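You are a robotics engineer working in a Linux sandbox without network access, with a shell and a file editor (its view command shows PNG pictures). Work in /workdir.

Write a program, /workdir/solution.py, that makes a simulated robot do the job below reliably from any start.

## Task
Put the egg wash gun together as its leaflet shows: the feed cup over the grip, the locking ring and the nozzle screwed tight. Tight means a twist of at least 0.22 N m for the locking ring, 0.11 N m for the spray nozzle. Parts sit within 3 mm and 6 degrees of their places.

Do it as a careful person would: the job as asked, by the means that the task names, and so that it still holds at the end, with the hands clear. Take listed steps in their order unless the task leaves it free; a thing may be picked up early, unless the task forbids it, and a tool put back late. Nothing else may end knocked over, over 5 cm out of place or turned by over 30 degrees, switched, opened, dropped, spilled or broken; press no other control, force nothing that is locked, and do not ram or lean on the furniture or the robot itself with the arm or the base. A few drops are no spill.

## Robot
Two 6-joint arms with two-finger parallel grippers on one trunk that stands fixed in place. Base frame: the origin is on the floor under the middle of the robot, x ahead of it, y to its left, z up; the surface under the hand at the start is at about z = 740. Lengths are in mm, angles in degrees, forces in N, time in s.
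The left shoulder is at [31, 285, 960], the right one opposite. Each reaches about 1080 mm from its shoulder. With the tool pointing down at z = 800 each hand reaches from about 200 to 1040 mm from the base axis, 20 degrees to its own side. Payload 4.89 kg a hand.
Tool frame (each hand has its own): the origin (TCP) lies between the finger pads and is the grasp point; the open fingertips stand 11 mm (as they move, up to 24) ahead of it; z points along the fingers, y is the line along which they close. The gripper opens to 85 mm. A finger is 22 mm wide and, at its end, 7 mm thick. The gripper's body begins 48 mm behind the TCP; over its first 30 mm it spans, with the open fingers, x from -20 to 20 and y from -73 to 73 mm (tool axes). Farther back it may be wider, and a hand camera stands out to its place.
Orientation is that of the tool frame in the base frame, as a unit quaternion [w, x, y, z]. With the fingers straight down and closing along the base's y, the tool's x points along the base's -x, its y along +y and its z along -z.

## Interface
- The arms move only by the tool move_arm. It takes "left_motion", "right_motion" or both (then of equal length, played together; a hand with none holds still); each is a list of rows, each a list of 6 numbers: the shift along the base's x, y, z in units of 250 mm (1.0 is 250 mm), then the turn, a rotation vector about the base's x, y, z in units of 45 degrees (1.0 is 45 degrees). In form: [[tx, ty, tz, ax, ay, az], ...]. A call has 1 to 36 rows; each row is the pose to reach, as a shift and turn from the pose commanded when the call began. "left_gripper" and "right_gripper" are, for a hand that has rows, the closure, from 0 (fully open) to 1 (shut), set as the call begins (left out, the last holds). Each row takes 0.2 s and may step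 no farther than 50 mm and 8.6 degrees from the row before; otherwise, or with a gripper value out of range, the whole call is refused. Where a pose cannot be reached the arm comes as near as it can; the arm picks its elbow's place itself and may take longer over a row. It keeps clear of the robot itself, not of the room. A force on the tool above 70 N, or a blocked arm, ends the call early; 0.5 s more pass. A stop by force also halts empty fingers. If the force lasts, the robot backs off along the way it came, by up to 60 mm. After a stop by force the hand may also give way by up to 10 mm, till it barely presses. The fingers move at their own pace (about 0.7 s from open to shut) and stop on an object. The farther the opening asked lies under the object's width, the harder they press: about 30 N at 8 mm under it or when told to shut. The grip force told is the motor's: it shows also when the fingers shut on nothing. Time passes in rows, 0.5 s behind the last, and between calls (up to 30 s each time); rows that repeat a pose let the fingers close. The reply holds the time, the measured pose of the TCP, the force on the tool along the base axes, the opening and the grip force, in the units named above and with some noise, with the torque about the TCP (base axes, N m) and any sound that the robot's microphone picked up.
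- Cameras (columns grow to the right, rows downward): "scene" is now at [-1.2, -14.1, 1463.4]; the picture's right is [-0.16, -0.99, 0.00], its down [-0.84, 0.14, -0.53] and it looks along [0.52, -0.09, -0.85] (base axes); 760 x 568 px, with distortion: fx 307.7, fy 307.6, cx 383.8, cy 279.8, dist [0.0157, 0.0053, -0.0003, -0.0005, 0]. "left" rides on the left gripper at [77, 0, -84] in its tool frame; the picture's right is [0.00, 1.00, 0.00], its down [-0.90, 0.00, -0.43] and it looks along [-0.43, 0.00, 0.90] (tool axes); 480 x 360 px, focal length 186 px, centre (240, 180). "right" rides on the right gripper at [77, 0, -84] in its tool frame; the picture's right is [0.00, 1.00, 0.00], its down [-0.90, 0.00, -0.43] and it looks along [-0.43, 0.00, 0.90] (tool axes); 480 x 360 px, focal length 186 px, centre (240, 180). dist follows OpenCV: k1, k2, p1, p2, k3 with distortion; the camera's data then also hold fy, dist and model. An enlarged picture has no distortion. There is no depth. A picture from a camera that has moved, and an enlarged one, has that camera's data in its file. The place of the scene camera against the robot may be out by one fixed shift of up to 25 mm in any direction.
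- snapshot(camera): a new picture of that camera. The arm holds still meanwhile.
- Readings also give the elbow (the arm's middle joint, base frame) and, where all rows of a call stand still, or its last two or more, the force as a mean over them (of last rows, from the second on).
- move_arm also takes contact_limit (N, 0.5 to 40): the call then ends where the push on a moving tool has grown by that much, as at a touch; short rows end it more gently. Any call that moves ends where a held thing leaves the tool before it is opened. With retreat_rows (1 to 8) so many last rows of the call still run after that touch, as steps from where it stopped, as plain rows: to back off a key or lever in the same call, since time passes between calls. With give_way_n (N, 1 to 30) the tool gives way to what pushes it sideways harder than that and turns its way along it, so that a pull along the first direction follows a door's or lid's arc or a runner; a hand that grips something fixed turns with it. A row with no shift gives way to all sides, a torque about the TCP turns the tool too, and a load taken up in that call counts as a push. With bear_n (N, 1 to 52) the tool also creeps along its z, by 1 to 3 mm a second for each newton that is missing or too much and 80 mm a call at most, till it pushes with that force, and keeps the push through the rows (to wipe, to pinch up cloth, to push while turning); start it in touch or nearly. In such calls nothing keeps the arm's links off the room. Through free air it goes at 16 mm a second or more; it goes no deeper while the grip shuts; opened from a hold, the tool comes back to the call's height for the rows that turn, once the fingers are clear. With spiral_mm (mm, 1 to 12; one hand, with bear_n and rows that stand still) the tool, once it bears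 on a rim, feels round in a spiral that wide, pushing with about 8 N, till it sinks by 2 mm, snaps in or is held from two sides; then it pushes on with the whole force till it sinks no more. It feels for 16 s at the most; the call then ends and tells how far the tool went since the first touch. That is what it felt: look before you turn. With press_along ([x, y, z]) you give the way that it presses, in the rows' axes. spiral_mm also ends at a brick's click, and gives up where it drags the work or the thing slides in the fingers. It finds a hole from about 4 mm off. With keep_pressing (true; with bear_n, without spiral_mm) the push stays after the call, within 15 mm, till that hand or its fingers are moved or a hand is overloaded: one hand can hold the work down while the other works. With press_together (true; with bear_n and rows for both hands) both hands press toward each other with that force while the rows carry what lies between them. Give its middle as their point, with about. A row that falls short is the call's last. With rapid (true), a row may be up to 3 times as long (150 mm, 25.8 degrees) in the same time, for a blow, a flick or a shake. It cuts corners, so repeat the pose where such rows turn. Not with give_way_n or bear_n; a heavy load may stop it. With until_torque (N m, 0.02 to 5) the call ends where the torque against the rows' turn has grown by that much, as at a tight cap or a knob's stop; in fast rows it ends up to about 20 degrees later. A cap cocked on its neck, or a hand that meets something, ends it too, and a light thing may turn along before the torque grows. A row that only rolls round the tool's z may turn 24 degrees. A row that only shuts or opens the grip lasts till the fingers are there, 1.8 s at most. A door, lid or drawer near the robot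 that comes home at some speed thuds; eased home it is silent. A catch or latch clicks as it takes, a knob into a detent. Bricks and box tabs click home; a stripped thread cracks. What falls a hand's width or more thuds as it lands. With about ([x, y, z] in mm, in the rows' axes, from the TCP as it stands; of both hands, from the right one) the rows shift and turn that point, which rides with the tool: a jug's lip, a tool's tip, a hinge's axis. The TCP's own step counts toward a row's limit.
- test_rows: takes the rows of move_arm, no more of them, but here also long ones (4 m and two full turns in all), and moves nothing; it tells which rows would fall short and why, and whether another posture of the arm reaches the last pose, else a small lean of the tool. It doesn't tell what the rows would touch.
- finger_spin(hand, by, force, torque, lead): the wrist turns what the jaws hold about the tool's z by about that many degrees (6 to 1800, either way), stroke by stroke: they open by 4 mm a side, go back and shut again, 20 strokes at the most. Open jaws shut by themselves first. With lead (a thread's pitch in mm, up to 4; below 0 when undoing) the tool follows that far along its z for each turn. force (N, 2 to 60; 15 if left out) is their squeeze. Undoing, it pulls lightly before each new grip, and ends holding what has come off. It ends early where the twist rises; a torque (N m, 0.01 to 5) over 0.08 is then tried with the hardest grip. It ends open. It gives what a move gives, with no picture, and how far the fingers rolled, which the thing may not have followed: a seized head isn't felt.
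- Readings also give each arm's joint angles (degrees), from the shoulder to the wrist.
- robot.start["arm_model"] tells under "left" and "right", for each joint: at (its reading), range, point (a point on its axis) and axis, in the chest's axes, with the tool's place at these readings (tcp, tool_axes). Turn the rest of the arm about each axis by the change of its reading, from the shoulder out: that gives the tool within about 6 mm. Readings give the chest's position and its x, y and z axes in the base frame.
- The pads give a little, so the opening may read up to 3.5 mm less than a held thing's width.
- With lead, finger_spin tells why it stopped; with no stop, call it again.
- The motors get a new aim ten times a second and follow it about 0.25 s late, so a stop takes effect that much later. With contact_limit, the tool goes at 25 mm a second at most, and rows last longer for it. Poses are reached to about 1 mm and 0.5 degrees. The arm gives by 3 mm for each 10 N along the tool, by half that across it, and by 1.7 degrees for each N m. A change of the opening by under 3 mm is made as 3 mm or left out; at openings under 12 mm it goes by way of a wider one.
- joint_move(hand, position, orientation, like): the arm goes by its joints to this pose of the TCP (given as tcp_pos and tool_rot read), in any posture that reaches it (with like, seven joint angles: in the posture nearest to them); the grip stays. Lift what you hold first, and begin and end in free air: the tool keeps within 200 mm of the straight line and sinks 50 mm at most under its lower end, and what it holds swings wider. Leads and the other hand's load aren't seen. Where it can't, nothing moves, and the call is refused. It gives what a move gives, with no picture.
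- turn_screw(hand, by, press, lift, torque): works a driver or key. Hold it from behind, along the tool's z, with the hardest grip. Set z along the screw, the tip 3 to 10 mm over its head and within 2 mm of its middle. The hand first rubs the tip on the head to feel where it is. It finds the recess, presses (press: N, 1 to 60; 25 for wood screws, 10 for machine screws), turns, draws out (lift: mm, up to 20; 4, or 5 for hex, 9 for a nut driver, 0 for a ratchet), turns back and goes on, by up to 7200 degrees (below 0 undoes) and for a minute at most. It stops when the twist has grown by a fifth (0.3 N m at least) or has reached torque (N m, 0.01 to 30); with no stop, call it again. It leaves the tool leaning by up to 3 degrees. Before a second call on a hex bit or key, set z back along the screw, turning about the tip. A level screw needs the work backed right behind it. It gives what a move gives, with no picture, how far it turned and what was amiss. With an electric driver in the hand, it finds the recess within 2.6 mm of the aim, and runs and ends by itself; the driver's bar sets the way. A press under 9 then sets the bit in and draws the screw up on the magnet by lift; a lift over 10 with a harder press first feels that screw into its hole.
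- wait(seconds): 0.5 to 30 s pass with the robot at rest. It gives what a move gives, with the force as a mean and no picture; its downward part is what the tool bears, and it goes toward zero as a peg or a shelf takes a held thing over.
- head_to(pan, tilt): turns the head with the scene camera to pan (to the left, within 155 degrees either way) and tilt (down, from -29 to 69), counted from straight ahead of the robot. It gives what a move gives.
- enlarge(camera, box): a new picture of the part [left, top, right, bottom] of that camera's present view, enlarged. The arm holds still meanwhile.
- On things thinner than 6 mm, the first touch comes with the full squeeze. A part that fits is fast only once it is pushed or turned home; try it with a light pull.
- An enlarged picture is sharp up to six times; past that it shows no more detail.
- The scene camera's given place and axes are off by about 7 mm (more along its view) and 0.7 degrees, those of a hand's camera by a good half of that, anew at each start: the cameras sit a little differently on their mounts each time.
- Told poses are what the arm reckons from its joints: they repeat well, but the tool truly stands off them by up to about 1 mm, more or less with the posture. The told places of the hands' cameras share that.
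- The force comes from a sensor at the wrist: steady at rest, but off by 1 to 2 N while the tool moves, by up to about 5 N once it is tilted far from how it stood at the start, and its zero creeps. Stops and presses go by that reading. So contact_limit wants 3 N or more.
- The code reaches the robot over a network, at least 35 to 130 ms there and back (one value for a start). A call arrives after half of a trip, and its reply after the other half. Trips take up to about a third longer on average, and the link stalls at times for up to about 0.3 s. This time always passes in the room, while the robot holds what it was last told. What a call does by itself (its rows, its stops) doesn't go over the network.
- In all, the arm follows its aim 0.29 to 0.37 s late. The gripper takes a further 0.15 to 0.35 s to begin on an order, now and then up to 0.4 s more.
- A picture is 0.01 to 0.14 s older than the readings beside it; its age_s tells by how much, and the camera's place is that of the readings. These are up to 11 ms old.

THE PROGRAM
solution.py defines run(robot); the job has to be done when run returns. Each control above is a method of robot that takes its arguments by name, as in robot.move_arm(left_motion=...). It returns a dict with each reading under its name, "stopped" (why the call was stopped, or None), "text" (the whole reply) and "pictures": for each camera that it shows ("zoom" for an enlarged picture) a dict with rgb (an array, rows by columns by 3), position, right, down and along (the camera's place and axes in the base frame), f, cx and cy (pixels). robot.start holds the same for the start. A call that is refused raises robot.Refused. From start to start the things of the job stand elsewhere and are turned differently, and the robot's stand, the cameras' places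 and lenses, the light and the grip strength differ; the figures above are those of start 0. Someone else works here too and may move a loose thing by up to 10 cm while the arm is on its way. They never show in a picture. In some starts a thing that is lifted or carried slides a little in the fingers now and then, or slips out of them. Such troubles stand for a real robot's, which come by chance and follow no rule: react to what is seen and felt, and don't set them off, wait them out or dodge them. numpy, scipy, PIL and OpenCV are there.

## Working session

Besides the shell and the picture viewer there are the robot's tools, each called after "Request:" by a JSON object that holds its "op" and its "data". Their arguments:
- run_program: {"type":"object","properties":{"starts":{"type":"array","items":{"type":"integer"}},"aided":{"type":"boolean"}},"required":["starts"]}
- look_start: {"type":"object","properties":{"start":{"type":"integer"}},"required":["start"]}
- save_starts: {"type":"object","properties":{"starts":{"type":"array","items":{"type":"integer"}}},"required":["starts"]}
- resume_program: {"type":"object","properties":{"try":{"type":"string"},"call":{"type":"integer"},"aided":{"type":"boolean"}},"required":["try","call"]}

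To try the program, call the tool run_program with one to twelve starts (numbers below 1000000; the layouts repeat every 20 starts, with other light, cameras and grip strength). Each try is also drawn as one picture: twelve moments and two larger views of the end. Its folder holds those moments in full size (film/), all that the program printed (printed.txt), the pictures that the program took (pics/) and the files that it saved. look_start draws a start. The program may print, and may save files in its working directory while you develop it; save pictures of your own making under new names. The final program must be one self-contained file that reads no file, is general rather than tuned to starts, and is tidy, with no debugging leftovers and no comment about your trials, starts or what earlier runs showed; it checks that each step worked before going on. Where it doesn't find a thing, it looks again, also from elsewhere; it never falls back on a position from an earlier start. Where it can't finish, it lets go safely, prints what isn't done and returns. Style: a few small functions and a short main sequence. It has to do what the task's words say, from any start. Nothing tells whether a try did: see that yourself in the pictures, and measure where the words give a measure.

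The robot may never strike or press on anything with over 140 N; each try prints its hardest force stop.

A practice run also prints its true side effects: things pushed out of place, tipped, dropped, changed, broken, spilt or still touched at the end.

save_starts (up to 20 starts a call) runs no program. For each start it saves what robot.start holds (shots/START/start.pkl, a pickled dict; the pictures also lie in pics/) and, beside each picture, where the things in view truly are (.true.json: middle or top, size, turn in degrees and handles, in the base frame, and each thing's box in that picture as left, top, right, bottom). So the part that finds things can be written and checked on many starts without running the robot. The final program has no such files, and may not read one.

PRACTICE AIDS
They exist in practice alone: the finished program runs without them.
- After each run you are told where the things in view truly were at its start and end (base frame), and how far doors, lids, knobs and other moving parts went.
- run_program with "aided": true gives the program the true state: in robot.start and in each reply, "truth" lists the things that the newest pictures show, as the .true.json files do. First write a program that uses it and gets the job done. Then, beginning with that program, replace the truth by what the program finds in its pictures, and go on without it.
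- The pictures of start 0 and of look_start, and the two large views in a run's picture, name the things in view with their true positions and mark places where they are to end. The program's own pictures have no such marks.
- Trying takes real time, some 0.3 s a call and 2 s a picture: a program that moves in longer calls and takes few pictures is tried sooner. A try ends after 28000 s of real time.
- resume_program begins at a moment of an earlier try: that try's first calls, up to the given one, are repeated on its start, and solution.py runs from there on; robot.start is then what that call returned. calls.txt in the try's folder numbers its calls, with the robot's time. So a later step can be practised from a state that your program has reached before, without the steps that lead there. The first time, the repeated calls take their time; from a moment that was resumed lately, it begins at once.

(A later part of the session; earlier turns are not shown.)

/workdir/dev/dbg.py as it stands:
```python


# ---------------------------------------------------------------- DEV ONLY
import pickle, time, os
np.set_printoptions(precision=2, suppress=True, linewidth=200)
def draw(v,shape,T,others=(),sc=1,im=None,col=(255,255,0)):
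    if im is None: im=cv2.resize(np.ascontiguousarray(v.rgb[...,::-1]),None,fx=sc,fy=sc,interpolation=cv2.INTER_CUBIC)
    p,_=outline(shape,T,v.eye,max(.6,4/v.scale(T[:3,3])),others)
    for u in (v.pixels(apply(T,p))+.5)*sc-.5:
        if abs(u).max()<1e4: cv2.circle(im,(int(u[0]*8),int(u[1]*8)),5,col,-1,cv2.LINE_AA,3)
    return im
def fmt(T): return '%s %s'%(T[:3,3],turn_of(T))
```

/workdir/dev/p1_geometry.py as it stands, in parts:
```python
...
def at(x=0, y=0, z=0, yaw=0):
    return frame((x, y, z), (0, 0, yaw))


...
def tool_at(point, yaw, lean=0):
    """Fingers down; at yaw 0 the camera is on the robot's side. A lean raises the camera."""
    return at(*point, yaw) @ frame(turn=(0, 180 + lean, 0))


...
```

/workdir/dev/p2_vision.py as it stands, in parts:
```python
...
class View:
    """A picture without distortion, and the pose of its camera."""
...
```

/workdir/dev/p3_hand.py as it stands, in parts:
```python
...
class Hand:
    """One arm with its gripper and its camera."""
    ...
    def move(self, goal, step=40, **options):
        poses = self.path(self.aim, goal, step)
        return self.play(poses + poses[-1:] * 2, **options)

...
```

```bash
cd /workdir && cat > dev/m1.py <<'E'
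import json,cv2,numpy as np
ims=[]
for s in range(20):
    im=cv2.imread(f'shots/{s}/pics/000_scene.png')
    d=json.load(open(f'shots/{s}/pics/000_scene.true.json')); d=d if isinstance(d,list) else d.get('things',d)
    b=np.array([t['box'] for t in d if t['name'] in('spray gun body','gun piston','piston spring','pump barrel','feed cup','swirl valve','locking ring','spray nozzle')])
    cx,cy=(b[:,0].min()+b[:,2].max())//2,(b[:,1].min()+b[:,3].max())//2
    c=cv2.getRectSubPix(im,(280,200),(float(cx),float(cy)-10)); c=cv2.resize(c,None,fx=1.4,fy=1.4,interpolation=cv2.INTER_CUBIC); cv2.putText(c,str(s),(4,20),0,.7,(0,255,255),2); ims.append(c)
cv2.imwrite('pics/m_all.png',np.vstack([np.hstack(ims[i*5:i*5+5]) for i in range(4)]))
E
python3 dev/m1.py
```

```text
Traceback (most recent call last):
  File "/workdir/dev/m1.py", line 6, in <module>
    b=np.array([t['box'] for t in d if t['name'] in('spray gun body','gun piston','piston spring','pump barrel','feed cup','swirl valve','locking ring','spray nozzle')])
                ~^^^^^^^
KeyError: 'box'
```

View /workdir/pics/m_all.png

```text
The path /workdir/pics/m_all.png does not exist. Please provide a valid path.
```

```bash
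cd /workdir && sed -i "s/for t in d if t\['name'\] in/for t in d if 'box' in t and t['name'] in/" dev/m1.py && python3 dev/m1.py
```

```text
(no output)
```

View /workdir/pics/m_all.png

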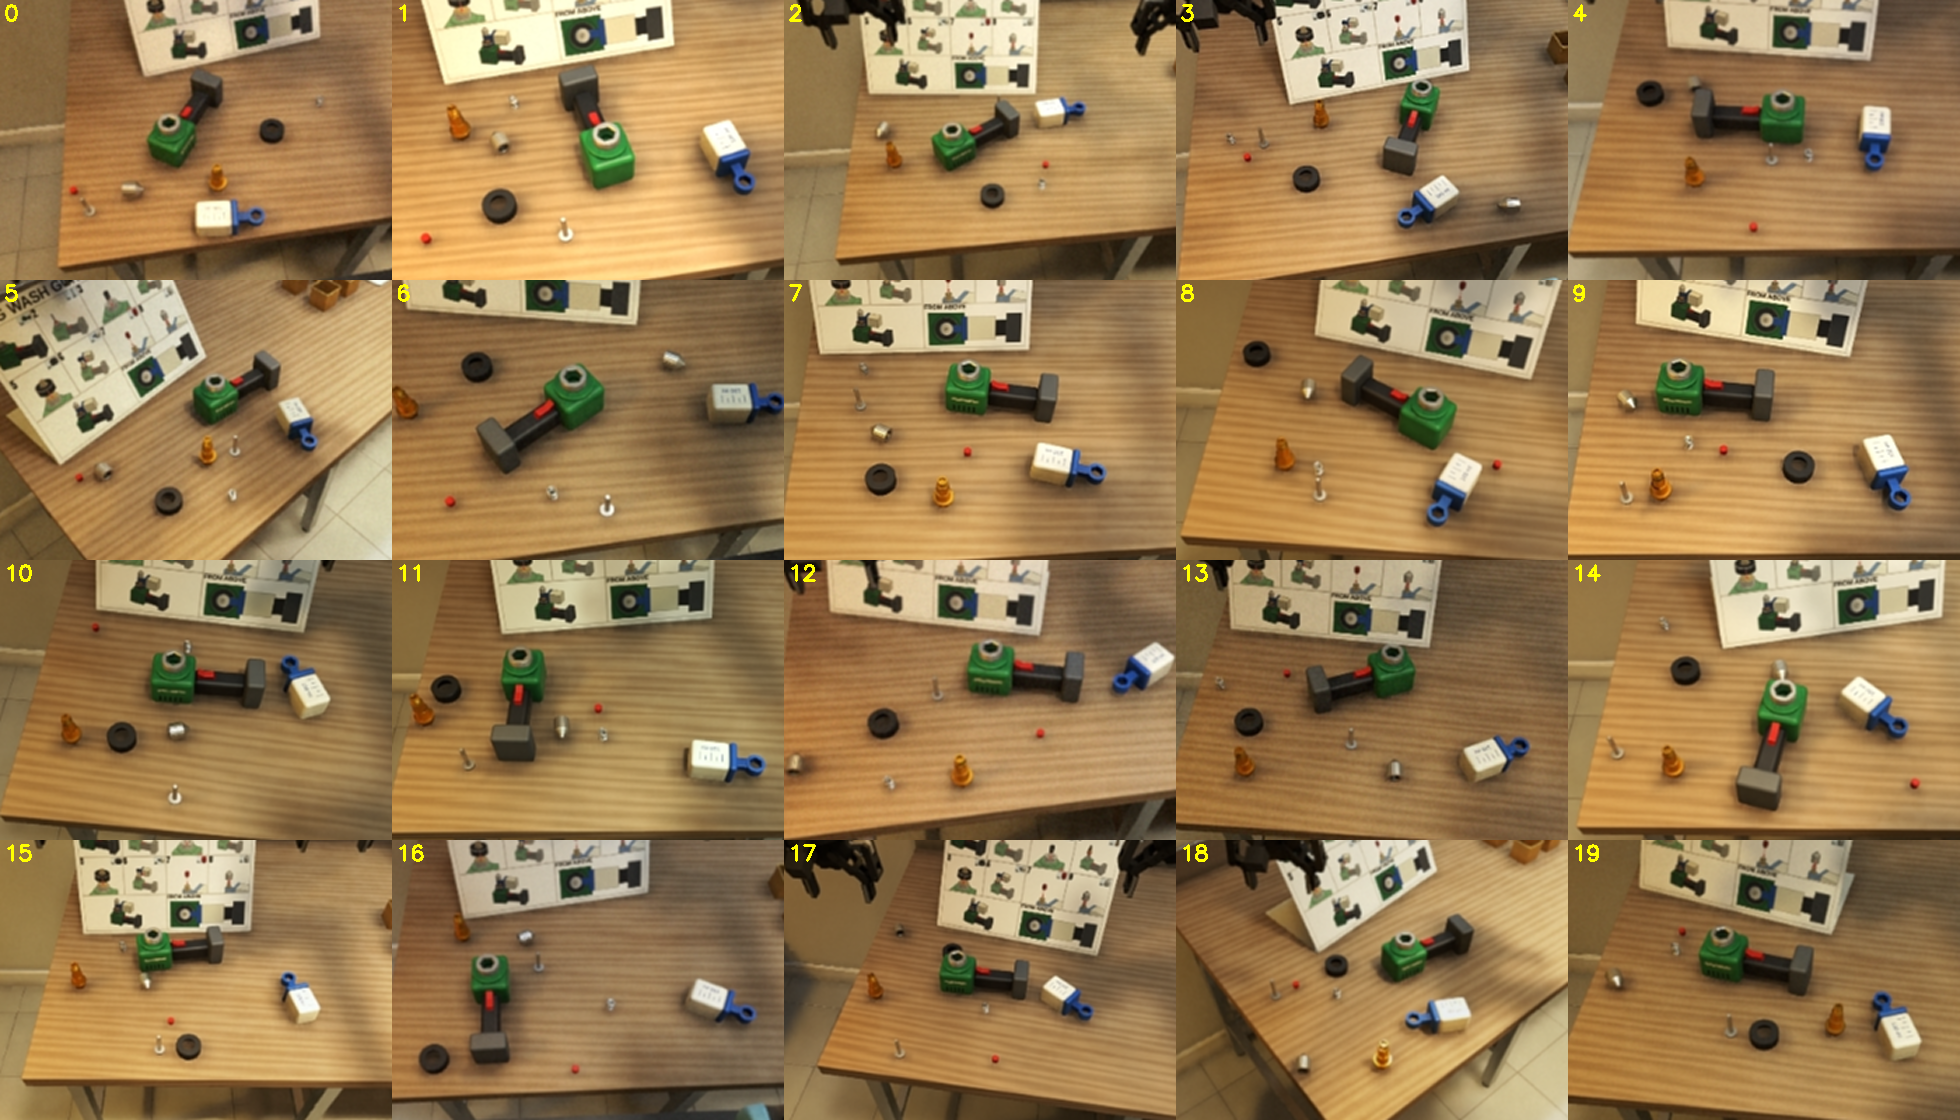

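```bash
cd /workdir && ls runs/011_start0/pics | head; cat runs/011_start0/pics/*zoom*.json | head -40; cat start0/pics/000_scene.json; python3 - <<'E'
import pickle
for s in range(20):
    d=pickle.load(open(f'/workdir/shots/{s}/start.pkl','rb')); p=d['pictures']['scene']
    print(s,d['head pan, tilt'],p['position'],round(p['f']),d['left_tcp_pos'],d['right_tcp_pos'],d['chest position'])
E
```

```text
146_zoom.json
146_zoom.png
211_zoom.json
211_zoom.png
{"position": [-1.2, -14.1, 1463.4], "right": [-0.1639, -0.9865, 0.0], "down": [-0.8393, 0.1394, -0.5255], "along": [0.5184, -0.0861, -0.8508], "f": 2497.7, "cx": 653.7, "cy": 485.3, "age_s": 0.036}{"position": [-1.3, -14.0, 1463.4], "right": [-0.1639, -0.9865, 0.0001], "down": [-0.8393, 0.1394, -0.5256], "along": [0.5184, -0.0862, -0.8508], "f": 2497.7, "cx": 653.7, "cy": 485.3, "age_s": 0.053}{"position": [-1.2, -14.1, 1463.4], "right": [-0.1639, -0.9865, 0.0], "down": [-0.8393, 0.1394, -0.5255], "along": [0.5184, -0.0861, -0.8508], "f": 307.7, "cx": 383.8, "cy": 279.8, "fy": 307.6, "dist": [0.0157, 0.0053, -0.0003, -0.0005, 0], "model": "radial", "age_s": 0.053}0 [-9.4, 58.3] [-1.2000e+00 -1.4100e+01  1.4634e+03] 308 [623.8, 163.8, 1038.9] [490.3, -271.1, 1106.2] [0.0, 0.0, 959.8]
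1 [-9.3, 56.7] [ 1.4000e+00 -1.4400e+01  1.4659e+03] 379 [631.3, 216.4, 1102.6] [664.3, -406.5, 1016.3] [0.0, -0.1, 959.9]
2 [-6.4, 51.6] [   9.5  -10.7 1473.9] 296 [582.5, 138.8, 1066.9] [571.4, -373.4, 1024.1] [0.1, -0.1, 960.1]
3 [-9.4, 53.0] [   6.7  -15.4 1471.6] 324 [551.6, 98.2, 1048.4] [659.8, -436.0, 1090.0] [-0.0, 0.1, 960.1]
4 [-0.4, 58.8] [-8.0000e-01 -6.0000e-01  1.4626e+03] 332 [519.6, 210.9, 1031.8] [597.0, -259.1, 1099.2] [0.1, 0.0, 960.1]
5 [2.4, 51.9] [   9.5    4.  1473.5] 318 [699.2, 331.4, 1021.3] [543.0, -284.4, 1117.0] [0.1, 0.0, 960.0]
6 [-8.1, 60.4] [  -4.2  -11.6 1460.3] 359 [583.0, 248.5, 1102.8] [656.1, -317.1, 1036.3] [-0.2, 0.1, 960.1]
7 [-3.5, 55.1] [   4.9   -5.5 1468.3] 346 [524.5, 199.7, 1084.4] [639.2, -322.8, 1091.3] [-0.0, 0.1, 960.1]
8 [4.2, 54.5] [   5.7    6.7 1469.3] 365 [561.9, 348.3, 1063.8] [657.9, -198.0, 1056.4] [0.1, 0.0, 960.1]
9 [0.3, 57.1] [2.0000e+00 5.0000e-01 1.4652e+03] 363 [614.1, 224.7, 1094.5] [568.4, -271.2, 1108.0] [-0.0, -0.1, 959.8]
10 [4.7, 59.3] [  -1.9    6.9 1461.8] 330 [531.9, 177.6, 1076.7] [521.3, -205.2, 1019.3] [-0.1, 0.0, 960.0]
11 [-0.3, 56.3] [ 3.1000e+00 -4.0000e-01  1.4664e+03] 353 [481.7, 358.7, 1050.4] [553.8, -86.3, 1046.9] [-0.0, -0.1, 960.1]
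12 [-8.2, 54.7] [   4.6  -13.  1468.9] 359 [546.3, 125.9, 1016.1] [499.4, -357.1, 1092.6] [-0.0, -0.0, 959.9]
13 [3.6, 55.5] [   4.2    5.6 1467.6] 336 [533.3, 283.1, 1013.8] [593.5, -189.4, 1075.3] [-0.0, -0.1, 960.0]
14 [0.4, 57.5] [1.2000e+00 6.0000e-01 1.4645e+03] 362 [638.1, 430.7, 1043.5] [534.2, -171.0, 1053.1] [-0.1, 0.1, 960.1]
15 [0.0, 51.8] [9.9000e+00 1.0000e-01 1.4737e+03] 290 [602.8, 262.4, 1102.7] [590.1, -238.5, 1107.5] [0.1, -0.1, 960.0]
16 [-2.3, 59.2] [  -1.5   -3.3 1462. ] 291 [597.8, 169.5, 1090.4] [532.7, -312.0, 1017.4] [-0.1, -0.1, 959.8]
17 [8.4, 51.0] [   9.9   14.3 1475. ] 292 [517.7, 314.3, 1061.3] [533.0, -174.9, 1105.4] [0.1, 0.1, 959.9]
18 [7.5, 51.5] [   9.3   12.5 1474.1] 317 [573.2, 195.6, 1016.9] [673.4, -340.8, 1066.9] [-0.1, -0.0, 960.1]
19 [6.0, 52.8] [   7.9    9.9 1472.1] 359 [606.4, 448.3, 1077.8] [630.1, -132.3, 1065.9] [-0.1, 0.1, 960.0]
```

```bash
cd /workdir && cat > dev/x3.py <<'E'
def run(robot):
    L,R=Hand(robot,'left'),Hand(robot,'right')
    for h in (L,R):
        h.move(at(z=max(0,1100-h.aim[2,3]))@h.aim); h.move(tool_at((430,h.side*500,1100),0))
    robot.head_to(pan=0,tilt=54)
    out={}
    def grab(k,cam,box):
        r=robot.enlarge(camera=cam,box=[int(v) for v in box]); out[k]=(r['pictures']['zoom'],r['truth']); return r['pictures']['zoom']
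    v=View(grab('full','scene',[0,0,760,568]))
    s=View(robot.snapshot(camera='scene')['pictures']['scene'])
    c=s.centre+.5; w=s.f*.64
    grab('work','scene',[c[0]-w,c[1]-.75*w,c[0]+w,c[1]+.75*w])
    for i in (0,1):
        for j in (0,1):
            grab('t%d%d'%(i,j),'scene',[c[0]-w+i*w,c[1]-.75*w+j*.75*w,c[0]+i*w,c[1]+j*.75*w])
    for h in (L,R):
        h.move(tool_at((520,h.side*100,1090),0,20))
        grab(h.name,h.name,[0,0,480,360]); grab(h.name+'2',h.name,[120,50,360,230])
        h.move(tool_at((430,h.side*500,1100),0))
    pickle.dump(out,open('data.pkl','wb'))
E
cat dev/p1_geometry.py dev/p2_vision.py dev/p3_hand.py dev/dbg.py dev/x3.py > solution.py
```

```text
(no output)
```

Request:
{"op": "run_program", "data": {"starts": [0,1,2,3,4,5,6,7,8,9], "aided": true}}

```text
start 0: the program ran to its end; ended at 24 s after 20 calls; force stops 0; side effects: none; picture: runs/012_start0/film.png
truly, at the start (base frame, mm): spray gun body middle [525.0, -2.0, 786.0], turned -35.0 degrees; gun piston middle [365.0, 196.0, 766.0], turned -56.0 degrees; piston spring middle [545.0, -281.0, 750.0], turned -166.0 degrees; pump barrel middle [380.0, -41.0, 776.0], turned -70.0 degrees; feed cup middle [302.0, -53.0, 765.0], turned 84.0 degrees; swirl valve middle [409.0, 223.0, 748.0], turned 9.0 degrees; locking ring middle [484.0, -166.0, 751.0], turned -179.0 degrees; spray nozzle middle [392.0, 114.0, 754.0], turned -101.0 degrees; leaflet middle [801.0, -113.0, 873.0], turned -82.0 degrees
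truly, at the end (base frame, mm): spray gun body middle [525.0, -2.0, 786.0], turned -35.0 degrees; gun piston middle [365.0, 196.0, 766.0], turned -56.0 degrees; piston spring middle [545.0, -281.0, 750.0], turned -166.0 degrees; pump barrel middle [380.0, -41.0, 776.0], turned -70.0 degrees; feed cup middle [302.0, -53.0, 765.0], turned 84.0 degrees; swirl valve middle [409.0, 223.0, 748.0], turned 9.0 degrees; locking ring middle [484.0, -166.0, 751.0], turned -179.0 degrees; spray nozzle middle [392.0, 114.0, 754.0], turned -101.0 degrees; cube tin middle [615.0, -610.0, 767.0], turned -90.0 degrees; cube tin middle [615.0, -702.0, 767.0], turned -90.0 degrees

start 1: the program ran to its end; ended at 23 s after 20 calls; force stops 0; side effects: none; picture: runs/012_start1/film.png
truly, at the start (base frame, mm): spray gun body middle [521.0, -51.0, 786.0], turned 10.0 degrees; gun piston middle [354.0, 16.0, 766.0], turned -113.0 degrees; piston spring middle [613.0, 77.0, 750.0], turned 24.0 degrees; pump barrel middle [564.0, 165.0, 776.0], turned 26.0 degrees; feed cup middle [429.0, -250.0, 765.0], turned 10.0 degrees; swirl valve middle [378.0, 216.0, 748.0], turned -27.0 degrees; locking ring middle [413.0, 108.0, 751.0], turned -115.0 degrees; spray nozzle middle [533.0, 104.0, 754.0], turned 22.0 degrees; cube tin middle [615.0, -510.0, 767.0], turned -90.0 degrees; cube tin middle [715.0, -510.0, 767.0], turned -90.0 degrees; cube tin middle [615.0, -602.0, 767.0], turned -90.0 degrees; cube tin middle [715.0, -602.0, 767.0], turned -90.0 degrees; leaflet middle [788.0, -9.0, 873.0], turned -86.0 degrees; frozen plain dough roll middle [595.0, -725.0, 764.0], turned -90.0 degrees
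truly, at the end (base frame, mm): spray gun body middle [521.0, -51.0, 786.0], turned 10.0 degrees; gun piston middle [354.0, 16.0, 766.0], turned -113.0 degrees; piston spring middle [613.0, 77.0, 750.0], turned 24.0 degrees; pump barrel middle [564.0, 165.0, 776.0], turned 26.0 degrees; feed cup middle [429.0, -250.0, 765.0], turned 10.0 degrees; swirl valve middle [378.0, 216.0, 748.0], turned -27.0 degrees; locking ring middle [413.0, 108.0, 751.0], turned -115.0 degrees; spray nozzle middle [533.0, 104.0, 754.0], turned 22.0 degrees; cube tin middle [615.0, -510.0, 767.0], turned -90.0 degrees; cube tin middle [615.0, -602.0, 767.0], turned -90.0 degrees; frozen plain dough roll middle [595.0, -725.0, 764.0], turned -90.0 degrees; cube tin middle [715.0, -510.0, 767.0], turned -90.0 degrees

start 2: the program ran to its end; ended at 23 s after 20 calls; force stops 0; side effects: none; picture: runs/012_start2/film.png
truly, at the start (base frame, mm): spray gun body middle [620.0, -38.0, 786.0], turned -61.0 degrees; gun piston middle [725.0, -99.0, 766.0], turned -100.0 degrees; piston spring middle [493.0, -165.0, 750.0], turned -62.0 degrees; pump barrel middle [582.0, 146.0, 776.0], turned 70.0 degrees; feed cup middle [684.0, -242.0, 765.0], turned 96.0 degrees; swirl valve middle [541.0, -181.0, 748.0], turned -82.0 degrees; locking ring middle [472.0, -58.0, 751.0], turned -146.0 degrees; spray nozzle middle [673.0, 180.0, 754.0], turned 160.0 degrees; cube tin middle [715.0, -610.0, 767.0], turned -90.0 degrees; leaflet middle [888.0, 3.0, 873.0], turned -96.0 degrees; cube tin middle [815.0, -610.0, 767.0], turned -90.0 degrees; cube tin middle [715.0, -702.0, 767.0], turned -90.0 degrees
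truly, at the end (base frame, mm): spray gun body middle [620.0, -38.0, 786.0], turned -61.0 degrees; gun piston middle [725.0, -99.0, 766.0], turned -100.0 degrees; piston spring middle [493.0, -165.0, 750.0], turned -62.0 degrees; pump barrel middle [582.0, 146.0, 776.0], turned 70.0 degrees; feed cup middle [684.0, -242.0, 765.0], turned 96.0 degrees; swirl valve middle [541.0, -181.0, 748.0], turned -82.0 degrees; locking ring middle [472.0, -58.0, 751.0], turned -146.0 degrees; spray nozzle middle [673.0, 180.0, 754.0], turned 160.0 degrees

start 3: the program ran to its end; ended at 25 s after 20 calls; force stops 0; side effects: none; picture: runs/012_start3/film.png
truly, at the start (base frame, mm): spray gun body middle [577.0, -196.0, 786.0], turned 152.0 degrees; gun piston middle [606.0, 102.0, 766.0], turned 6.0 degrees; piston spring middle [625.0, 167.0, 750.0], turned -180.0 degrees; pump barrel middle [640.0, -19.0, 776.0], turned -37.0 degrees; feed cup middle [398.0, -183.0, 765.0], turned -63.0 degrees; swirl valve middle [571.0, 133.0, 748.0], turned -91.0 degrees; locking ring middle [501.0, 24.0, 751.0], turned -29.0 degrees; spray nozzle middle [381.0, -334.0, 754.0], turned 85.0 degrees; cube tin middle [665.0, -610.0, 767.0], turned -90.0 degrees; cube tin middle [765.0, -610.0, 767.0], turned -90.0 degrees; leaflet middle [823.0, -156.0, 873.0], turned -84.0 degrees; cube tin middle [665.0, -702.0, 767.0], turned -90.0 degrees; cube tin middle [765.0, -702.0, 767.0], turned -90.0 degrees
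truly, at the end (base frame, mm): spray gun body middle [577.0, -196.0, 786.0], turned 152.0 degrees; gun piston middle [606.0, 102.0, 766.0], turned 6.0 degrees; piston spring middle [625.0, 167.0, 750.0], turned -180.0 degrees; pump barrel middle [640.0, -19.0, 776.0], turned -37.0 degrees; feed cup middle [398.0, -183.0, 765.0], turned -63.0 degrees; swirl valve middle [571.0, 133.0, 748.0], turned -91.0 degrees; locking ring middle [501.0, 24.0, 751.0], turned -29.0 degrees; spray nozzle middle [381.0, -334.0, 754.0], turned 85.0 degrees; cube tin middle [665.0, -610.0, 767.0], turned -90.0 degrees

start 4: the program ran to its end; ended at 25 s after 20 calls; force stops 0; side effects: none; picture: runs/012_start4/film.png
truly, at the start (base frame, mm): spray gun body middle [509.0, 61.0, 786.0], turned 86.0 degrees; gun piston middle [436.0, 22.0, 766.0], turned -30.0 degrees; piston spring middle [442.0, -44.0, 750.0], turned -173.0 degrees; pump barrel middle [395.0, 152.0, 776.0], turned -59.0 degrees; feed cup middle [463.0, -160.0, 765.0], turned -7.0 degrees; swirl valve middle [304.0, 50.0, 748.0], turned -100.0 degrees; locking ring middle [586.0, 257.0, 751.0], turned -31.0 degrees; spray nozzle middle [609.0, 174.0, 754.0], turned 17.0 degrees; leaflet middle [791.0, 23.0, 873.0], turned -96.0 degrees; cube tin middle [615.0, -510.0, 767.0], turned -90.0 degrees; cube tin middle [715.0, -510.0, 767.0], turned -90.0 degrees
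truly, at the end (base frame, mm): spray gun body middle [509.0, 61.0, 786.0], turned 86.0 degrees; gun piston middle [436.0, 22.0, 766.0], turned -30.0 degrees; piston spring middle [442.0, -44.0, 750.0], turned -173.0 degrees; pump barrel middle [395.0, 152.0, 776.0], turned -59.0 degrees; feed cup middle [463.0, -160.0, 765.0], turned -7.0 degrees; swirl valve middle [304.0, 50.0, 748.0], turned -100.0 degrees; locking ring middle [586.0, 257.0, 751.0], turned -31.0 degrees; spray nozzle middle [609.0, 174.0, 754.0], turned 17.0 degrees; cube tin middle [615.0, -510.0, 767.0], turned -90.0 degrees; cube tin middle [615.0, -602.0, 767.0], turned -90.0 degrees; frozen plain dough roll middle [595.0, -725.0, 764.0], turned -90.0 degrees; cube tin middle [715.0, -510.0, 767.0], turned -90.0 degrees

start 5: the program ran to its end; ended at 24 s after 20 calls; force stops 0; side effects: none; picture: runs/012_start5/film.png
truly, at the start (base frame, mm): spray gun body middle [688.0, -20.0, 786.0], turned -50.0 degrees; gun piston middle [537.0, -19.0, 766.0], turned 180.0 degrees; piston spring middle [432.0, -16.0, 750.0], turned 115.0 degrees; pump barrel middle [515.0, 34.0, 776.0], turned -179.0 degrees; feed cup middle [592.0, -148.0, 765.0], turned 22.0 degrees; swirl valve middle [458.0, 275.0, 748.0], turned 127.0 degrees; locking ring middle [415.0, 100.0, 751.0], turned 104.0 degrees; spray nozzle middle [475.0, 235.0, 754.0], turned 51.0 degrees; leaflet middle [713.0, 263.0, 873.0], turned -39.0 degrees
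truly, at the end (base frame, mm): spray gun body middle [688.0, -20.0, 786.0], turned -50.0 degrees; gun piston middle [537.0, -19.0, 766.0], turned 180.0 degrees; piston spring middle [432.0, -16.0, 750.0], turned 115.0 degrees; pump barrel middle [515.0, 34.0, 776.0], turned -179.0 degrees; feed cup middle [592.0, -148.0, 765.0], turned 22.0 degrees; swirl valve middle [458.0, 275.0, 748.0], turned 127.0 degrees; locking ring middle [415.0, 100.0, 751.0], turned 104.0 degrees; spray nozzle middle [475.0, 235.0, 754.0], turned 51.0 degrees

start 6: the program ran to its end; ended at 24 s after 20 calls; force stops 0; side effects: none; picture: runs/012_start6/film.png
truly, at the start (base frame, mm): spray gun body middle [421.0, 9.0, 786.0], turned 121.0 degrees; gun piston middle [269.0, -67.0, 766.0], turned 163.0 degrees; piston spring middle [304.0, 10.0, 750.0], turned -32.0 degrees; pump barrel middle [478.0, 222.0, 776.0], turned -142.0 degrees; feed cup middle [405.0, -314.0, 765.0], turned 82.0 degrees; swirl valve middle [312.0, 158.0, 748.0], turned 94.0 degrees; locking ring middle [549.0, 112.0, 751.0], turned -104.0 degrees; spray nozzle middle [513.0, -222.0, 754.0], turned -123.0 degrees; cube tin middle [665.0, -560.0, 767.0], turned -90.0 degrees; cube tin middle [565.0, -560.0, 767.0], turned -90.0 degrees; leaflet middle [750.0, 9.0, 873.0], turned -103.0 degrees; cube tin middle [665.0, -652.0, 767.0], turned -90.0 degrees; cube tin middle [565.0, -652.0, 767.0], turned -90.0 degrees
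truly, at the end (base frame, mm): spray gun body middle [421.0, 9.0, 786.0], turned 121.0 degrees; gun piston middle [269.0, -67.0, 766.0], turned 163.0 degrees; piston spring middle [304.0, 10.0, 750.0], turned -32.0 degrees; pump barrel middle [478.0, 222.0, 776.0], turned -142.0 degrees; feed cup middle [405.0, -314.0, 765.0], turned 82.0 degrees; swirl valve middle [312.0, 158.0, 748.0], turned 94.0 degrees; locking ring middle [549.0, 112.0, 751.0], turned -104.0 degrees; spray nozzle middle [513.0, -222.0, 754.0], turned -123.0 degrees; cube tin middle [565.0, -560.0, 767.0], turned -90.0 degrees; cube tin middle [565.0, -652.0, 767.0], turned -90.0 degrees; cube tin middle [665.0, -560.0, 767.0], turned -90.0 degrees; cube tin middle [665.0, -652.0, 767.0], turned -90.0 degrees

start 7: the program ran to its end; ended at 23 s after 20 calls; force stops 0; side effects: none; picture: runs/012_start7/film.png
truly, at the start (base frame, mm): spray gun body middle [563.0, -122.0, 786.0], turned -103.0 degrees; gun piston middle [572.0, 137.0, 766.0], turned 24.0 degrees; piston spring middle [658.0, 134.0, 750.0], turned -137.0 degrees; pump barrel middle [369.0, -10.0, 776.0], turned 123.0 degrees; feed cup middle [407.0, -219.0, 765.0], turned 72.0 degrees; swirl valve middle [456.0, -55.0, 748.0], turned 98.0 degrees; locking ring middle [411.0, 92.0, 751.0], turned 36.0 degrees; spray nozzle middle [505.0, 97.0, 754.0], turned 61.0 degrees; leaflet middle [797.0, 12.0, 873.0], turned -92.0 degrees; cube tin middle [615.0, -610.0, 767.0], turned -90.0 degrees; cube tin middle [715.0, -610.0, 767.0], turned -90.0 degrees
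truly, at the end (base frame, mm): spray gun body middle [563.0, -122.0, 786.0], turned -103.0 degrees; gun piston middle [572.0, 137.0, 766.0], turned 24.0 degrees; piston spring middle [658.0, 134.0, 750.0], turned -137.0 degrees; pump barrel middle [369.0, -10.0, 776.0], turned 123.0 degrees; feed cup middle [407.0, -219.0, 765.0], turned 72.0 degrees; swirl valve middle [456.0, -55.0, 748.0], turned 98.0 degrees; locking ring middle [411.0, 92.0, 751.0], turned 36.0 degrees; spray nozzle middle [505.0, 97.0, 754.0], turned 61.0 degrees; cube tin middle [615.0, -610.0, 767.0], turned -90.0 degrees; cube tin middle [615.0, -702.0, 767.0], turned -90.0 degrees

start 8: the program ran to its end; ended at 24 s after 20 calls; force stops 0; side effects: none; picture: runs/012_start8/film.png
truly, at the start (base frame, mm): spray gun body middle [576.0, -19.0, 786.0], turned 59.0 degrees; gun piston middle [402.0, 96.0, 766.0], turned 16.0 degrees; piston spring middle [448.0, 102.0, 750.0], turned -178.0 degrees; pump barrel middle [455.0, 157.0, 776.0], turned 168.0 degrees; feed cup middle [410.0, -107.0, 765.0], turned -28.0 degrees; swirl valve middle [476.0, -186.0, 748.0], turned -169.0 degrees; locking ring middle [695.0, 248.0, 751.0], turned -74.0 degrees; spray nozzle middle [607.0, 139.0, 754.0], turned -176.0 degrees; leaflet middle [810.0, -81.0, 873.0], turned -102.0 degrees
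truly, at the end (base frame, mm): spray gun body middle [576.0, -19.0, 786.0], turned 59.0 degrees; gun piston middle [402.0, 96.0, 766.0], turned 16.0 degrees; piston spring middle [448.0, 102.0, 750.0], turned -178.0 degrees; pump barrel middle [455.0, 157.0, 776.0], turned 168.0 degrees; feed cup middle [410.0, -107.0, 765.0], turned -28.0 degrees; swirl valve middle [476.0, -186.0, 748.0], turned -169.0 degrees; locking ring middle [695.0, 248.0, 751.0], turned -74.0 degrees; spray nozzle middle [607.0, 139.0, 754.0], turned -176.0 degrees; cube tin middle [665.0, -560.0, 767.0], turned -90.0 degrees; cube tin middle [665.0, -652.0, 767.0], turned -90.0 degrees

start 9: the program ran to its end; ended at 23 s after 20 calls; force stops 0; side effects: none; picture: runs/012_start9/film.png
truly, at the start (base frame, mm): spray gun body middle [549.0, 19.0, 786.0], turned -97.0 degrees; gun piston middle [361.0, 158.0, 766.0], turned 119.0 degrees; piston spring middle [461.0, 63.0, 750.0], turned -14.0 degrees; pump barrel middle [369.0, 104.0, 776.0], turned 99.0 degrees; feed cup middle [390.0, -250.0, 765.0], turned 13.0 degrees; swirl valve middle [446.0, 5.0, 748.0], turned 42.0 degrees; locking ring middle [412.0, -115.0, 751.0], turned 75.0 degrees; spray nozzle middle [544.0, 170.0, 754.0], turned -142.0 degrees; leaflet middle [795.0, -49.0, 873.0], turned -103.0 degrees
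truly, at the end (base frame, mm): spray gun body middle [549.0, 19.0, 786.0], turned -97.0 degrees; gun piston middle [361.0, 158.0, 766.0], turned 119.0 degrees; piston spring middle [461.0, 63.0, 750.0], turned -14.0 degrees; pump barrel middle [369.0, 104.0, 776.0], turned 99.0 degrees; feed cup middle [390.0, -250.0, 765.0], turned 13.0 degrees; swirl valve middle [446.0, 5.0, 748.0], turned 42.0 degrees; locking ring middle [412.0, -115.0, 751.0], turned 75.0 degrees; spray nozzle middle [544.0, 170.0, 754.0], turned -142.0 degrees; cube tin middle [615.0, -610.0, 767.0], turned -90.0 degrees; cube tin middle [615.0, -702.0, 767.0], turned -90.0 degrees
```

Request:
{"op": "run_program", "data": {"starts": [10,11,12,13,14,15,16,17,18,19], "aided": true}}

```text
start 10: the program ran to its end; ended at 25 s after 20 calls; force stops 0; side effects: none; picture: runs/013_start10/film.png
truly, at the start (base frame, mm): spray gun body middle [485.0, -15.0, 786.0], turned -90.0 degrees; gun piston middle [272.0, 24.0, 766.0], turned -37.0 degrees; piston spring middle [580.0, 25.0, 750.0], turned 35.0 degrees; pump barrel middle [366.0, 208.0, 776.0], turned 119.0 degrees; feed cup middle [502.0, -182.0, 765.0], turned -156.0 degrees; swirl valve middle [612.0, 211.0, 748.0], turned 136.0 degrees; locking ring middle [370.0, 123.0, 751.0], turned 52.0 degrees; spray nozzle middle [392.0, 26.0, 754.0], turned -72.0 degrees; leaflet middle [748.0, 4.0, 873.0], turned -93.0 degrees; cube tin middle [565.0, -560.0, 767.0], turned -90.0 degrees
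truly, at the end (base frame, mm): spray gun body middle [485.0, -15.0, 786.0], turned -90.0 degrees; gun piston middle [272.0, 24.0, 766.0], turned -37.0 degrees; piston spring middle [580.0, 25.0, 750.0], turned 35.0 degrees; pump barrel middle [366.0, 208.0, 776.0], turned 119.0 degrees; feed cup middle [502.0, -182.0, 765.0], turned -156.0 degrees; swirl valve middle [612.0, 211.0, 748.0], turned 136.0 degrees; locking ring middle [370.0, 123.0, 751.0], turned 52.0 degrees; spray nozzle middle [392.0, 26.0, 754.0], turned -72.0 degrees; cube tin middle [565.0, -560.0, 767.0], turned -90.0 degrees; cube tin middle [565.0, -652.0, 767.0], turned -90.0 degrees; cube tin middle [665.0, -560.0, 767.0], turned -90.0 degrees; cube tin middle [665.0, -652.0, 767.0], turned -90.0 degrees; frozen plain dough roll middle [545.0, -775.0, 764.0], turned -90.0 degrees

start 11: the program ran to its end; ended at 24 s after 20 calls; force stops 0; side effects: none; picture: runs/013_start11/film.png
truly, at the start (base frame, mm): spray gun body middle [488.0, 150.0, 786.0], turned 178.0 degrees; gun piston middle [385.0, 231.0, 766.0], turned 142.0 degrees; piston spring middle [438.0, 9.0, 750.0], turned -141.0 degrees; pump barrel middle [474.0, 318.0, 776.0], turned 80.0 degrees; feed cup middle [375.0, -190.0, 765.0], turned 82.0 degrees; swirl valve middle [492.0, 17.0, 748.0], turned 113.0 degrees; locking ring middle [536.0, 292.0, 751.0], turned -93.0 degrees; spray nozzle middle [448.0, 79.0, 754.0], turned -175.0 degrees; leaflet middle [792.0, 8.0, 873.0], turned -84.0 degrees
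truly, at the end (base frame, mm): spray gun body middle [488.0, 150.0, 786.0], turned 178.0 degrees; gun piston middle [385.0, 231.0, 766.0], turned 142.0 degrees; piston spring middle [438.0, 9.0, 750.0], turned -141.0 degrees; pump barrel middle [474.0, 318.0, 776.0], turned 80.0 degrees; feed cup middle [375.0, -190.0, 765.0], turned 82.0 degrees; swirl valve middle [492.0, 17.0, 748.0], turned 113.0 degrees; locking ring middle [536.0, 292.0, 751.0], turned -93.0 degrees; spray nozzle middle [448.0, 79.0, 754.0], turned -175.0 degrees; cube tin middle [615.0, -510.0, 767.0], turned -90.0 degrees; cube tin middle [615.0, -602.0, 767.0], turned -90.0 degrees; frozen plain dough roll middle [595.0, -725.0, 764.0], turned -90.0 degrees; cube tin middle [715.0, -510.0, 767.0], turned -90.0 degrees

start 12: the program ran to its end; ended at 24 s after 20 calls; force stops 0; side effects: none; picture: runs/013_start12/film.png
truly, at the start (base frame, mm): spray gun body middle [557.0, -136.0, 786.0], turned -106.0 degrees; gun piston middle [551.0, 21.0, 766.0], turned 114.0 degrees; piston spring middle [387.0, 106.0, 750.0], turned 104.0 degrees; pump barrel middle [379.0, -7.0, 776.0], turned 92.0 degrees; feed cup middle [539.0, -339.0, 765.0], turned -61.0 degrees; swirl valve middle [445.0, -144.0, 748.0], turned 154.0 degrees; locking ring middle [499.0, 114.0, 751.0], turned 124.0 degrees; spray nozzle middle [441.0, 252.0, 754.0], turned -3.0 degrees; leaflet middle [822.0, -10.0, 873.0], turned -107.0 degrees; cube tin middle [665.0, -560.0, 767.0], turned -90.0 degrees
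truly, at the end (base frame, mm): spray gun body middle [557.0, -136.0, 786.0], turned -106.0 degrees; gun piston middle [551.0, 21.0, 766.0], turned 114.0 degrees; piston spring middle [387.0, 106.0, 750.0], turned 104.0 degrees; pump barrel middle [379.0, -7.0, 776.0], turned 92.0 degrees; feed cup middle [539.0, -339.0, 765.0], turned -61.0 degrees; swirl valve middle [445.0, -144.0, 748.0], turned 154.0 degrees; locking ring middle [499.0, 114.0, 751.0], turned 124.0 degrees; spray nozzle middle [441.0, 252.0, 754.0], turned -3.0 degrees; cube tin middle [665.0, -560.0, 767.0], turned -90.0 degrees; cube tin middle [665.0, -652.0, 767.0], turned -90.0 degrees

start 13: the program ran to its end; ended at 23 s after 20 calls; force stops 0; side effects: none; picture: runs/013_start13/film.png
truly, at the start (base frame, mm): spray gun body middle [561.0, 34.0, 786.0], turned 112.0 degrees; gun piston middle [436.0, 43.0, 766.0], turned 47.0 degrees; piston spring middle [553.0, 307.0, 750.0], turned -131.0 degrees; pump barrel middle [371.0, 219.0, 776.0], turned 54.0 degrees; feed cup middle [419.0, -208.0, 765.0], turned 115.0 degrees; swirl valve middle [586.0, 180.0, 748.0], turned 42.0 degrees; locking ring middle [466.0, 232.0, 751.0], turned -39.0 degrees; spray nozzle middle [387.0, -36.0, 754.0], turned 2.0 degrees; leaflet middle [788.0, 103.0, 873.0], turned -93.0 degrees; cube tin middle [615.0, -510.0, 767.0], turned -90.0 degrees
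truly, at the end (base frame, mm): spray gun body middle [561.0, 34.0, 786.0], turned 112.0 degrees; gun piston middle [436.0, 43.0, 766.0], turned 47.0 degrees; piston spring middle [553.0, 307.0, 750.0], turned -131.0 degrees; pump barrel middle [371.0, 219.0, 776.0], turned 54.0 degrees; feed cup middle [419.0, -208.0, 765.0], turned 115.0 degrees; swirl valve middle [586.0, 180.0, 748.0], turned 42.0 degrees; locking ring middle [466.0, 232.0, 751.0], turned -39.0 degrees; spray nozzle middle [387.0, -36.0, 754.0], turned 2.0 degrees; cube tin middle [615.0, -510.0, 767.0], turned -90.0 degrees; cube tin middle [615.0, -602.0, 767.0], turned -90.0 degrees; frozen plain dough roll middle [595.0, -725.0, 764.0], turned -90.0 degrees; cube tin middle [715.0, -510.0, 767.0], turned -90.0 degrees

start 14: the program ran to its end; ended at 23 s after 20 calls; force stops 0; side effects: none; picture: runs/013_start14/film.png
truly, at the start (base frame, mm): spray gun body middle [396.0, 12.0, 786.0], turned 166.0 degrees; gun piston middle [391.0, 259.0, 766.0], turned -11.0 degrees; piston spring middle [663.0, 219.0, 750.0], turned -139.0 degrees; pump barrel middle [361.0, 165.0, 776.0], turned 123.0 degrees; feed cup middle [460.0, -154.0, 765.0], turned 46.0 degrees; swirl valve middle [339.0, -204.0, 748.0], turned -76.0 degrees; locking ring middle [551.0, 166.0, 751.0], turned -56.0 degrees; spray nozzle middle [547.0, 0.0, 754.0], turned -168.0 degrees; leaflet middle [744.0, -81.0, 873.0], turned -79.0 degrees
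truly, at the end (base frame, mm): spray gun body middle [396.0, 12.0, 786.0], turned 166.0 degrees; gun piston middle [391.0, 259.0, 766.0], turned -11.0 degrees; piston spring middle [663.0, 219.0, 750.0], turned -139.0 degrees; pump barrel middle [361.0, 165.0, 776.0], turned 123.0 degrees; feed cup middle [460.0, -154.0, 765.0], turned 46.0 degrees; swirl valve middle [339.0, -204.0, 748.0], turned -76.0 degrees; locking ring middle [551.0, 166.0, 751.0], turned -56.0 degrees; spray nozzle middle [547.0, 0.0, 754.0], turned -168.0 degrees; cube tin middle [615.0, -560.0, 767.0], turned -90.0 degrees; cube tin middle [615.0, -652.0, 767.0], turned -90.0 degrees; cube tin middle [715.0, -560.0, 767.0], turned -90.0 degrees

start 15: the program ran to its end; ended at 24 s after 20 calls; force stops 0; side effects: none; picture: runs/013_start15/film.png
truly, at the start (base frame, mm): spray gun body middle [684.0, -6.0, 786.0], turned -82.0 degrees; gun piston middle [434.0, 34.0, 766.0], turned -49.0 degrees; piston spring middle [715.0, 132.0, 750.0], turned -167.0 degrees; pump barrel middle [601.0, 220.0, 776.0], turned 125.0 degrees; feed cup middle [558.0, -258.0, 765.0], turned -166.0 degrees; swirl valve middle [498.0, 12.0, 748.0], turned -28.0 degrees; locking ring middle [436.0, -24.0, 751.0], turned 97.0 degrees; spray nozzle middle [599.0, 70.0, 754.0], turned -161.0 degrees; leaflet middle [865.0, 29.0, 873.0], turned -88.0 degrees
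truly, at the end (base frame, mm): spray gun body middle [684.0, -6.0, 786.0], turned -82.0 degrees; gun piston middle [434.0, 34.0, 766.0], turned -49.0 degrees; piston spring middle [715.0, 132.0, 750.0], turned -167.0 degrees; pump barrel middle [601.0, 220.0, 776.0], turned 125.0 degrees; feed cup middle [558.0, -258.0, 765.0], turned -166.0 degrees; swirl valve middle [498.0, 12.0, 748.0], turned -28.0 degrees; locking ring middle [436.0, -24.0, 751.0], turned 97.0 degrees; spray nozzle middle [599.0, 70.0, 754.0], turned -161.0 degrees; cube tin middle [715.0, -560.0, 767.0], turned -90.0 degrees

start 16: the program ran to its end; ended at 24 s after 20 calls; force stops 0; side effects: none; picture: runs/013_start16/film.png
truly, at the start (base frame, mm): spray gun body middle [371.0, 92.0, 786.0], turned -179.0 degrees; gun piston middle [475.0, 3.0, 766.0], turned -98.0 degrees; piston spring middle [380.0, -132.0, 750.0], turned -167.0 degrees; pump barrel middle [561.0, 160.0, 776.0], turned 142.0 degrees; feed cup middle [362.0, -334.0, 765.0], turned 62.0 degrees; swirl valve middle [255.0, -56.0, 748.0], turned 105.0 degrees; locking ring middle [284.0, 193.0, 751.0], turned -136.0 degrees; spray nozzle middle [548.0, 25.0, 754.0], turned -65.0 degrees; cube tin middle [565.0, -560.0, 767.0], turned -90.0 degrees; leaflet middle [735.0, -31.0, 873.0], turned -82.0 degrees; cube tin middle [665.0, -560.0, 767.0], turned -90.0 degrees; cube tin middle [565.0, -652.0, 767.0], turned -90.0 degrees; cube tin middle [665.0, -652.0, 767.0], turned -90.0 degrees
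truly, at the end (base frame, mm): spray gun body middle [371.0, 92.0, 786.0], turned -179.0 degrees; gun piston middle [475.0, 3.0, 766.0], turned -98.0 degrees; piston spring middle [380.0, -132.0, 750.0], turned -167.0 degrees; pump barrel middle [561.0, 160.0, 776.0], turned 142.0 degrees; feed cup middle [362.0, -334.0, 765.0], turned 62.0 degrees; swirl valve middle [255.0, -56.0, 748.0], turned 105.0 degrees; locking ring middle [284.0, 193.0, 751.0], turned -136.0 degrees; spray nozzle middle [548.0, 25.0, 754.0], turned -65.0 degrees; cube tin middle [565.0, -560.0, 767.0], turned -90.0 degrees; cube tin middle [565.0, -652.0, 767.0], turned -90.0 degrees; cube tin middle [665.0, -560.0, 767.0], turned -90.0 degrees; cube tin middle [665.0, -652.0, 767.0], turned -90.0 degrees; frozen plain dough roll middle [545.0, -775.0, 764.0], turned -90.0 degrees

start 17: the program ran to its end; ended at 22 s after 20 calls; force stops 0; side effects: none; picture: runs/013_start17/film.png
truly, at the start (base frame, mm): spray gun body middle [629.0, 94.0, 786.0], turned -89.0 degrees; gun piston middle [420.0, 239.0, 766.0], turned 70.0 degrees; piston spring middle [558.0, 81.0, 750.0], turned -164.0 degrees; pump barrel middle [563.0, 333.0, 776.0], turned 40.0 degrees; feed cup middle [594.0, -98.0, 765.0], turned 54.0 degrees; swirl valve middle [433.0, 44.0, 748.0], turned -1.0 degrees; locking ring middle [716.0, 186.0, 751.0], turned 13.0 degrees; spray nozzle middle [781.0, 341.0, 754.0], turned 27.0 degrees
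truly, at the end (base frame, mm): spray gun body middle [629.0, 94.0, 786.0], turned -89.0 degrees; gun piston middle [420.0, 239.0, 766.0], turned 70.0 degrees; piston spring middle [558.0, 81.0, 750.0], turned -164.0 degrees; pump barrel middle [563.0, 333.0, 776.0], turned 40.0 degrees; feed cup middle [594.0, -98.0, 765.0], turned 54.0 degrees; swirl valve middle [433.0, 44.0, 748.0], turned -1.0 degrees; locking ring middle [716.0, 186.0, 751.0], turned 13.0 degrees; spray nozzle middle [781.0, 341.0, 754.0], turned 27.0 degrees; cube tin middle [715.0, -460.0, 767.0], turned -90.0 degrees; cube tin middle [715.0, -552.0, 767.0], turned -90.0 degrees

start 18: the program ran to its end; ended at 24 s after 20 calls; force stops 0; side effects: none; picture: runs/013_start18/film.png
truly, at the start (base frame, mm): spray gun body middle [702.0, -62.0, 786.0], turned -54.0 degrees; gun piston middle [556.0, 241.0, 766.0], turned -46.0 degrees; piston spring middle [573.0, 115.0, 750.0], turned 149.0 degrees; pump barrel middle [425.0, 9.0, 776.0], turned -74.0 degrees; feed cup middle [527.0, -85.0, 765.0], turned -73.0 degrees; swirl valve middle [586.0, 203.0, 748.0], turned -44.0 degrees; locking ring middle [648.0, 128.0, 751.0], turned 89.0 degrees; spray nozzle middle [404.0, 151.0, 754.0], turned 9.0 degrees; leaflet middle [913.0, 122.0, 873.0], turned -38.0 degrees
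truly, at the end (base frame, mm): spray gun body middle [702.0, -62.0, 786.0], turned -54.0 degrees; gun piston middle [556.0, 241.0, 766.0], turned -46.0 degrees; piston spring middle [573.0, 115.0, 750.0], turned 149.0 degrees; pump barrel middle [425.0, 9.0, 776.0], turned -74.0 degrees; feed cup middle [527.0, -85.0, 765.0], turned -73.0 degrees; swirl valve middle [586.0, 203.0, 748.0], turned -44.0 degrees; locking ring middle [648.0, 128.0, 751.0], turned 89.0 degrees; spray nozzle middle [404.0, 151.0, 754.0], turned 9.0 degrees

start 19: the program ran to its end; ended at 23 s after 20 calls; force stops 0; side effects: none; picture: runs/013_start19/film.png
truly, at the start (base frame, mm): spray gun body middle [591.0, 99.0, 786.0], turned -100.0 degrees; gun piston middle [458.0, 128.0, 766.0], turned -11.0 degrees; piston spring middle [630.0, 260.0, 750.0], turned 80.0 degrees; pump barrel middle [480.0, -46.0, 776.0], turned -147.0 degrees; feed cup middle [489.0, -139.0, 765.0], turned -160.0 degrees; swirl valve middle [676.0, 256.0, 748.0], turned 13.0 degrees; locking ring middle [454.0, 71.0, 751.0], turned -81.0 degrees; spray nozzle middle [542.0, 349.0, 754.0], turned -145.0 degrees; leaflet middle [843.0, 148.0, 873.0], turned -103.0 degrees; cube tin middle [665.0, -460.0, 767.0], turned -90.0 degrees
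truly, at the end (base frame, mm): spray gun body middle [591.0, 99.0, 786.0], turned -100.0 degrees; gun piston middle [458.0, 128.0, 766.0], turned -11.0 degrees; piston spring middle [630.0, 260.0, 750.0], turned 80.0 degrees; pump barrel middle [480.0, -46.0, 776.0], turned -147.0 degrees; feed cup middle [489.0, -139.0, 765.0], turned -160.0 degrees; swirl valve middle [676.0, 256.0, 748.0], turned 13.0 degrees; locking ring middle [454.0, 71.0, 751.0], turned -81.0 degrees; spray nozzle middle [542.0, 349.0, 754.0], turned -145.0 degrees; cube tin middle [665.0, -460.0, 767.0], turned -90.0 degrees; cube tin middle [665.0, -552.0, 767.0], turned -90.0 degrees; frozen plain dough roll middle [645.0, -675.0, 764.0], turned -90.0 degrees
```

```bash
cd /workdir && ls runs/012_start2 runs/012_start2/pics | head -40; python3 - <<'E'
import pickle,cv2,numpy as np
d=pickle.load(open('runs/012_start2/data.pkl','rb'))
for k,(p,t) in d.items(): print(k,p['rgb'].shape,p['f'],p['cx'],p['cy'])
a=np.hstack([d['full'][0]['rgb'],d['work'][0]['rgb']])
b=np.hstack([cv2.resize(d[k][0]['rgb'],(760,568)) for k in ('left','left2')])
cv2.imwrite('pics/m1.png',np.vstack([a,b])[...,::-1])
E
```

```text
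runs/012_start2:
calls.txt
data.pkl
film
film.png
pics
printed.txt
solution.py

runs/012_start2/pics:
000_left.json
000_left.png
000_right.json
000_right.png
000_scene.json
000_scene.png
007_zoom.json
007_zoom.png
008_scene.json
008_scene.png
009_zoom.json
009_zoom.png
010_zoom.json
010_zoom.png
011_zoom.json
011_zoom.png
012_zoom.json
012_zoom.png
013_zoom.json
013_zoom.png
015_zoom.json
015_zoom.png
016_zoom.json
016_zoom.png
020_zoom.json
020_zoom.png
021_zoom.json
021_zoom.png
full (568, 760, 3) 301.0 382.7 279.9
work (568, 760, 3) 593.6 381.2 285.5
t00 (568, 760, 3) 1187.0 759.7 571.2
t01 (568, 760, 3) 1186.4 759.4 3.1
t10 (568, 760, 3) 1187.7 5.7 571.5
t11 (568, 760, 3) 1186.4 6.1 3.1
left (360, 480, 3) 186.0 240.0 180.0
left2 (360, 480, 3) 372.1 240.0 260.0
right (360, 480, 3) 186.0 240.0 180.0
right2 (360, 480, 3) 372.1 240.0 260.0
```

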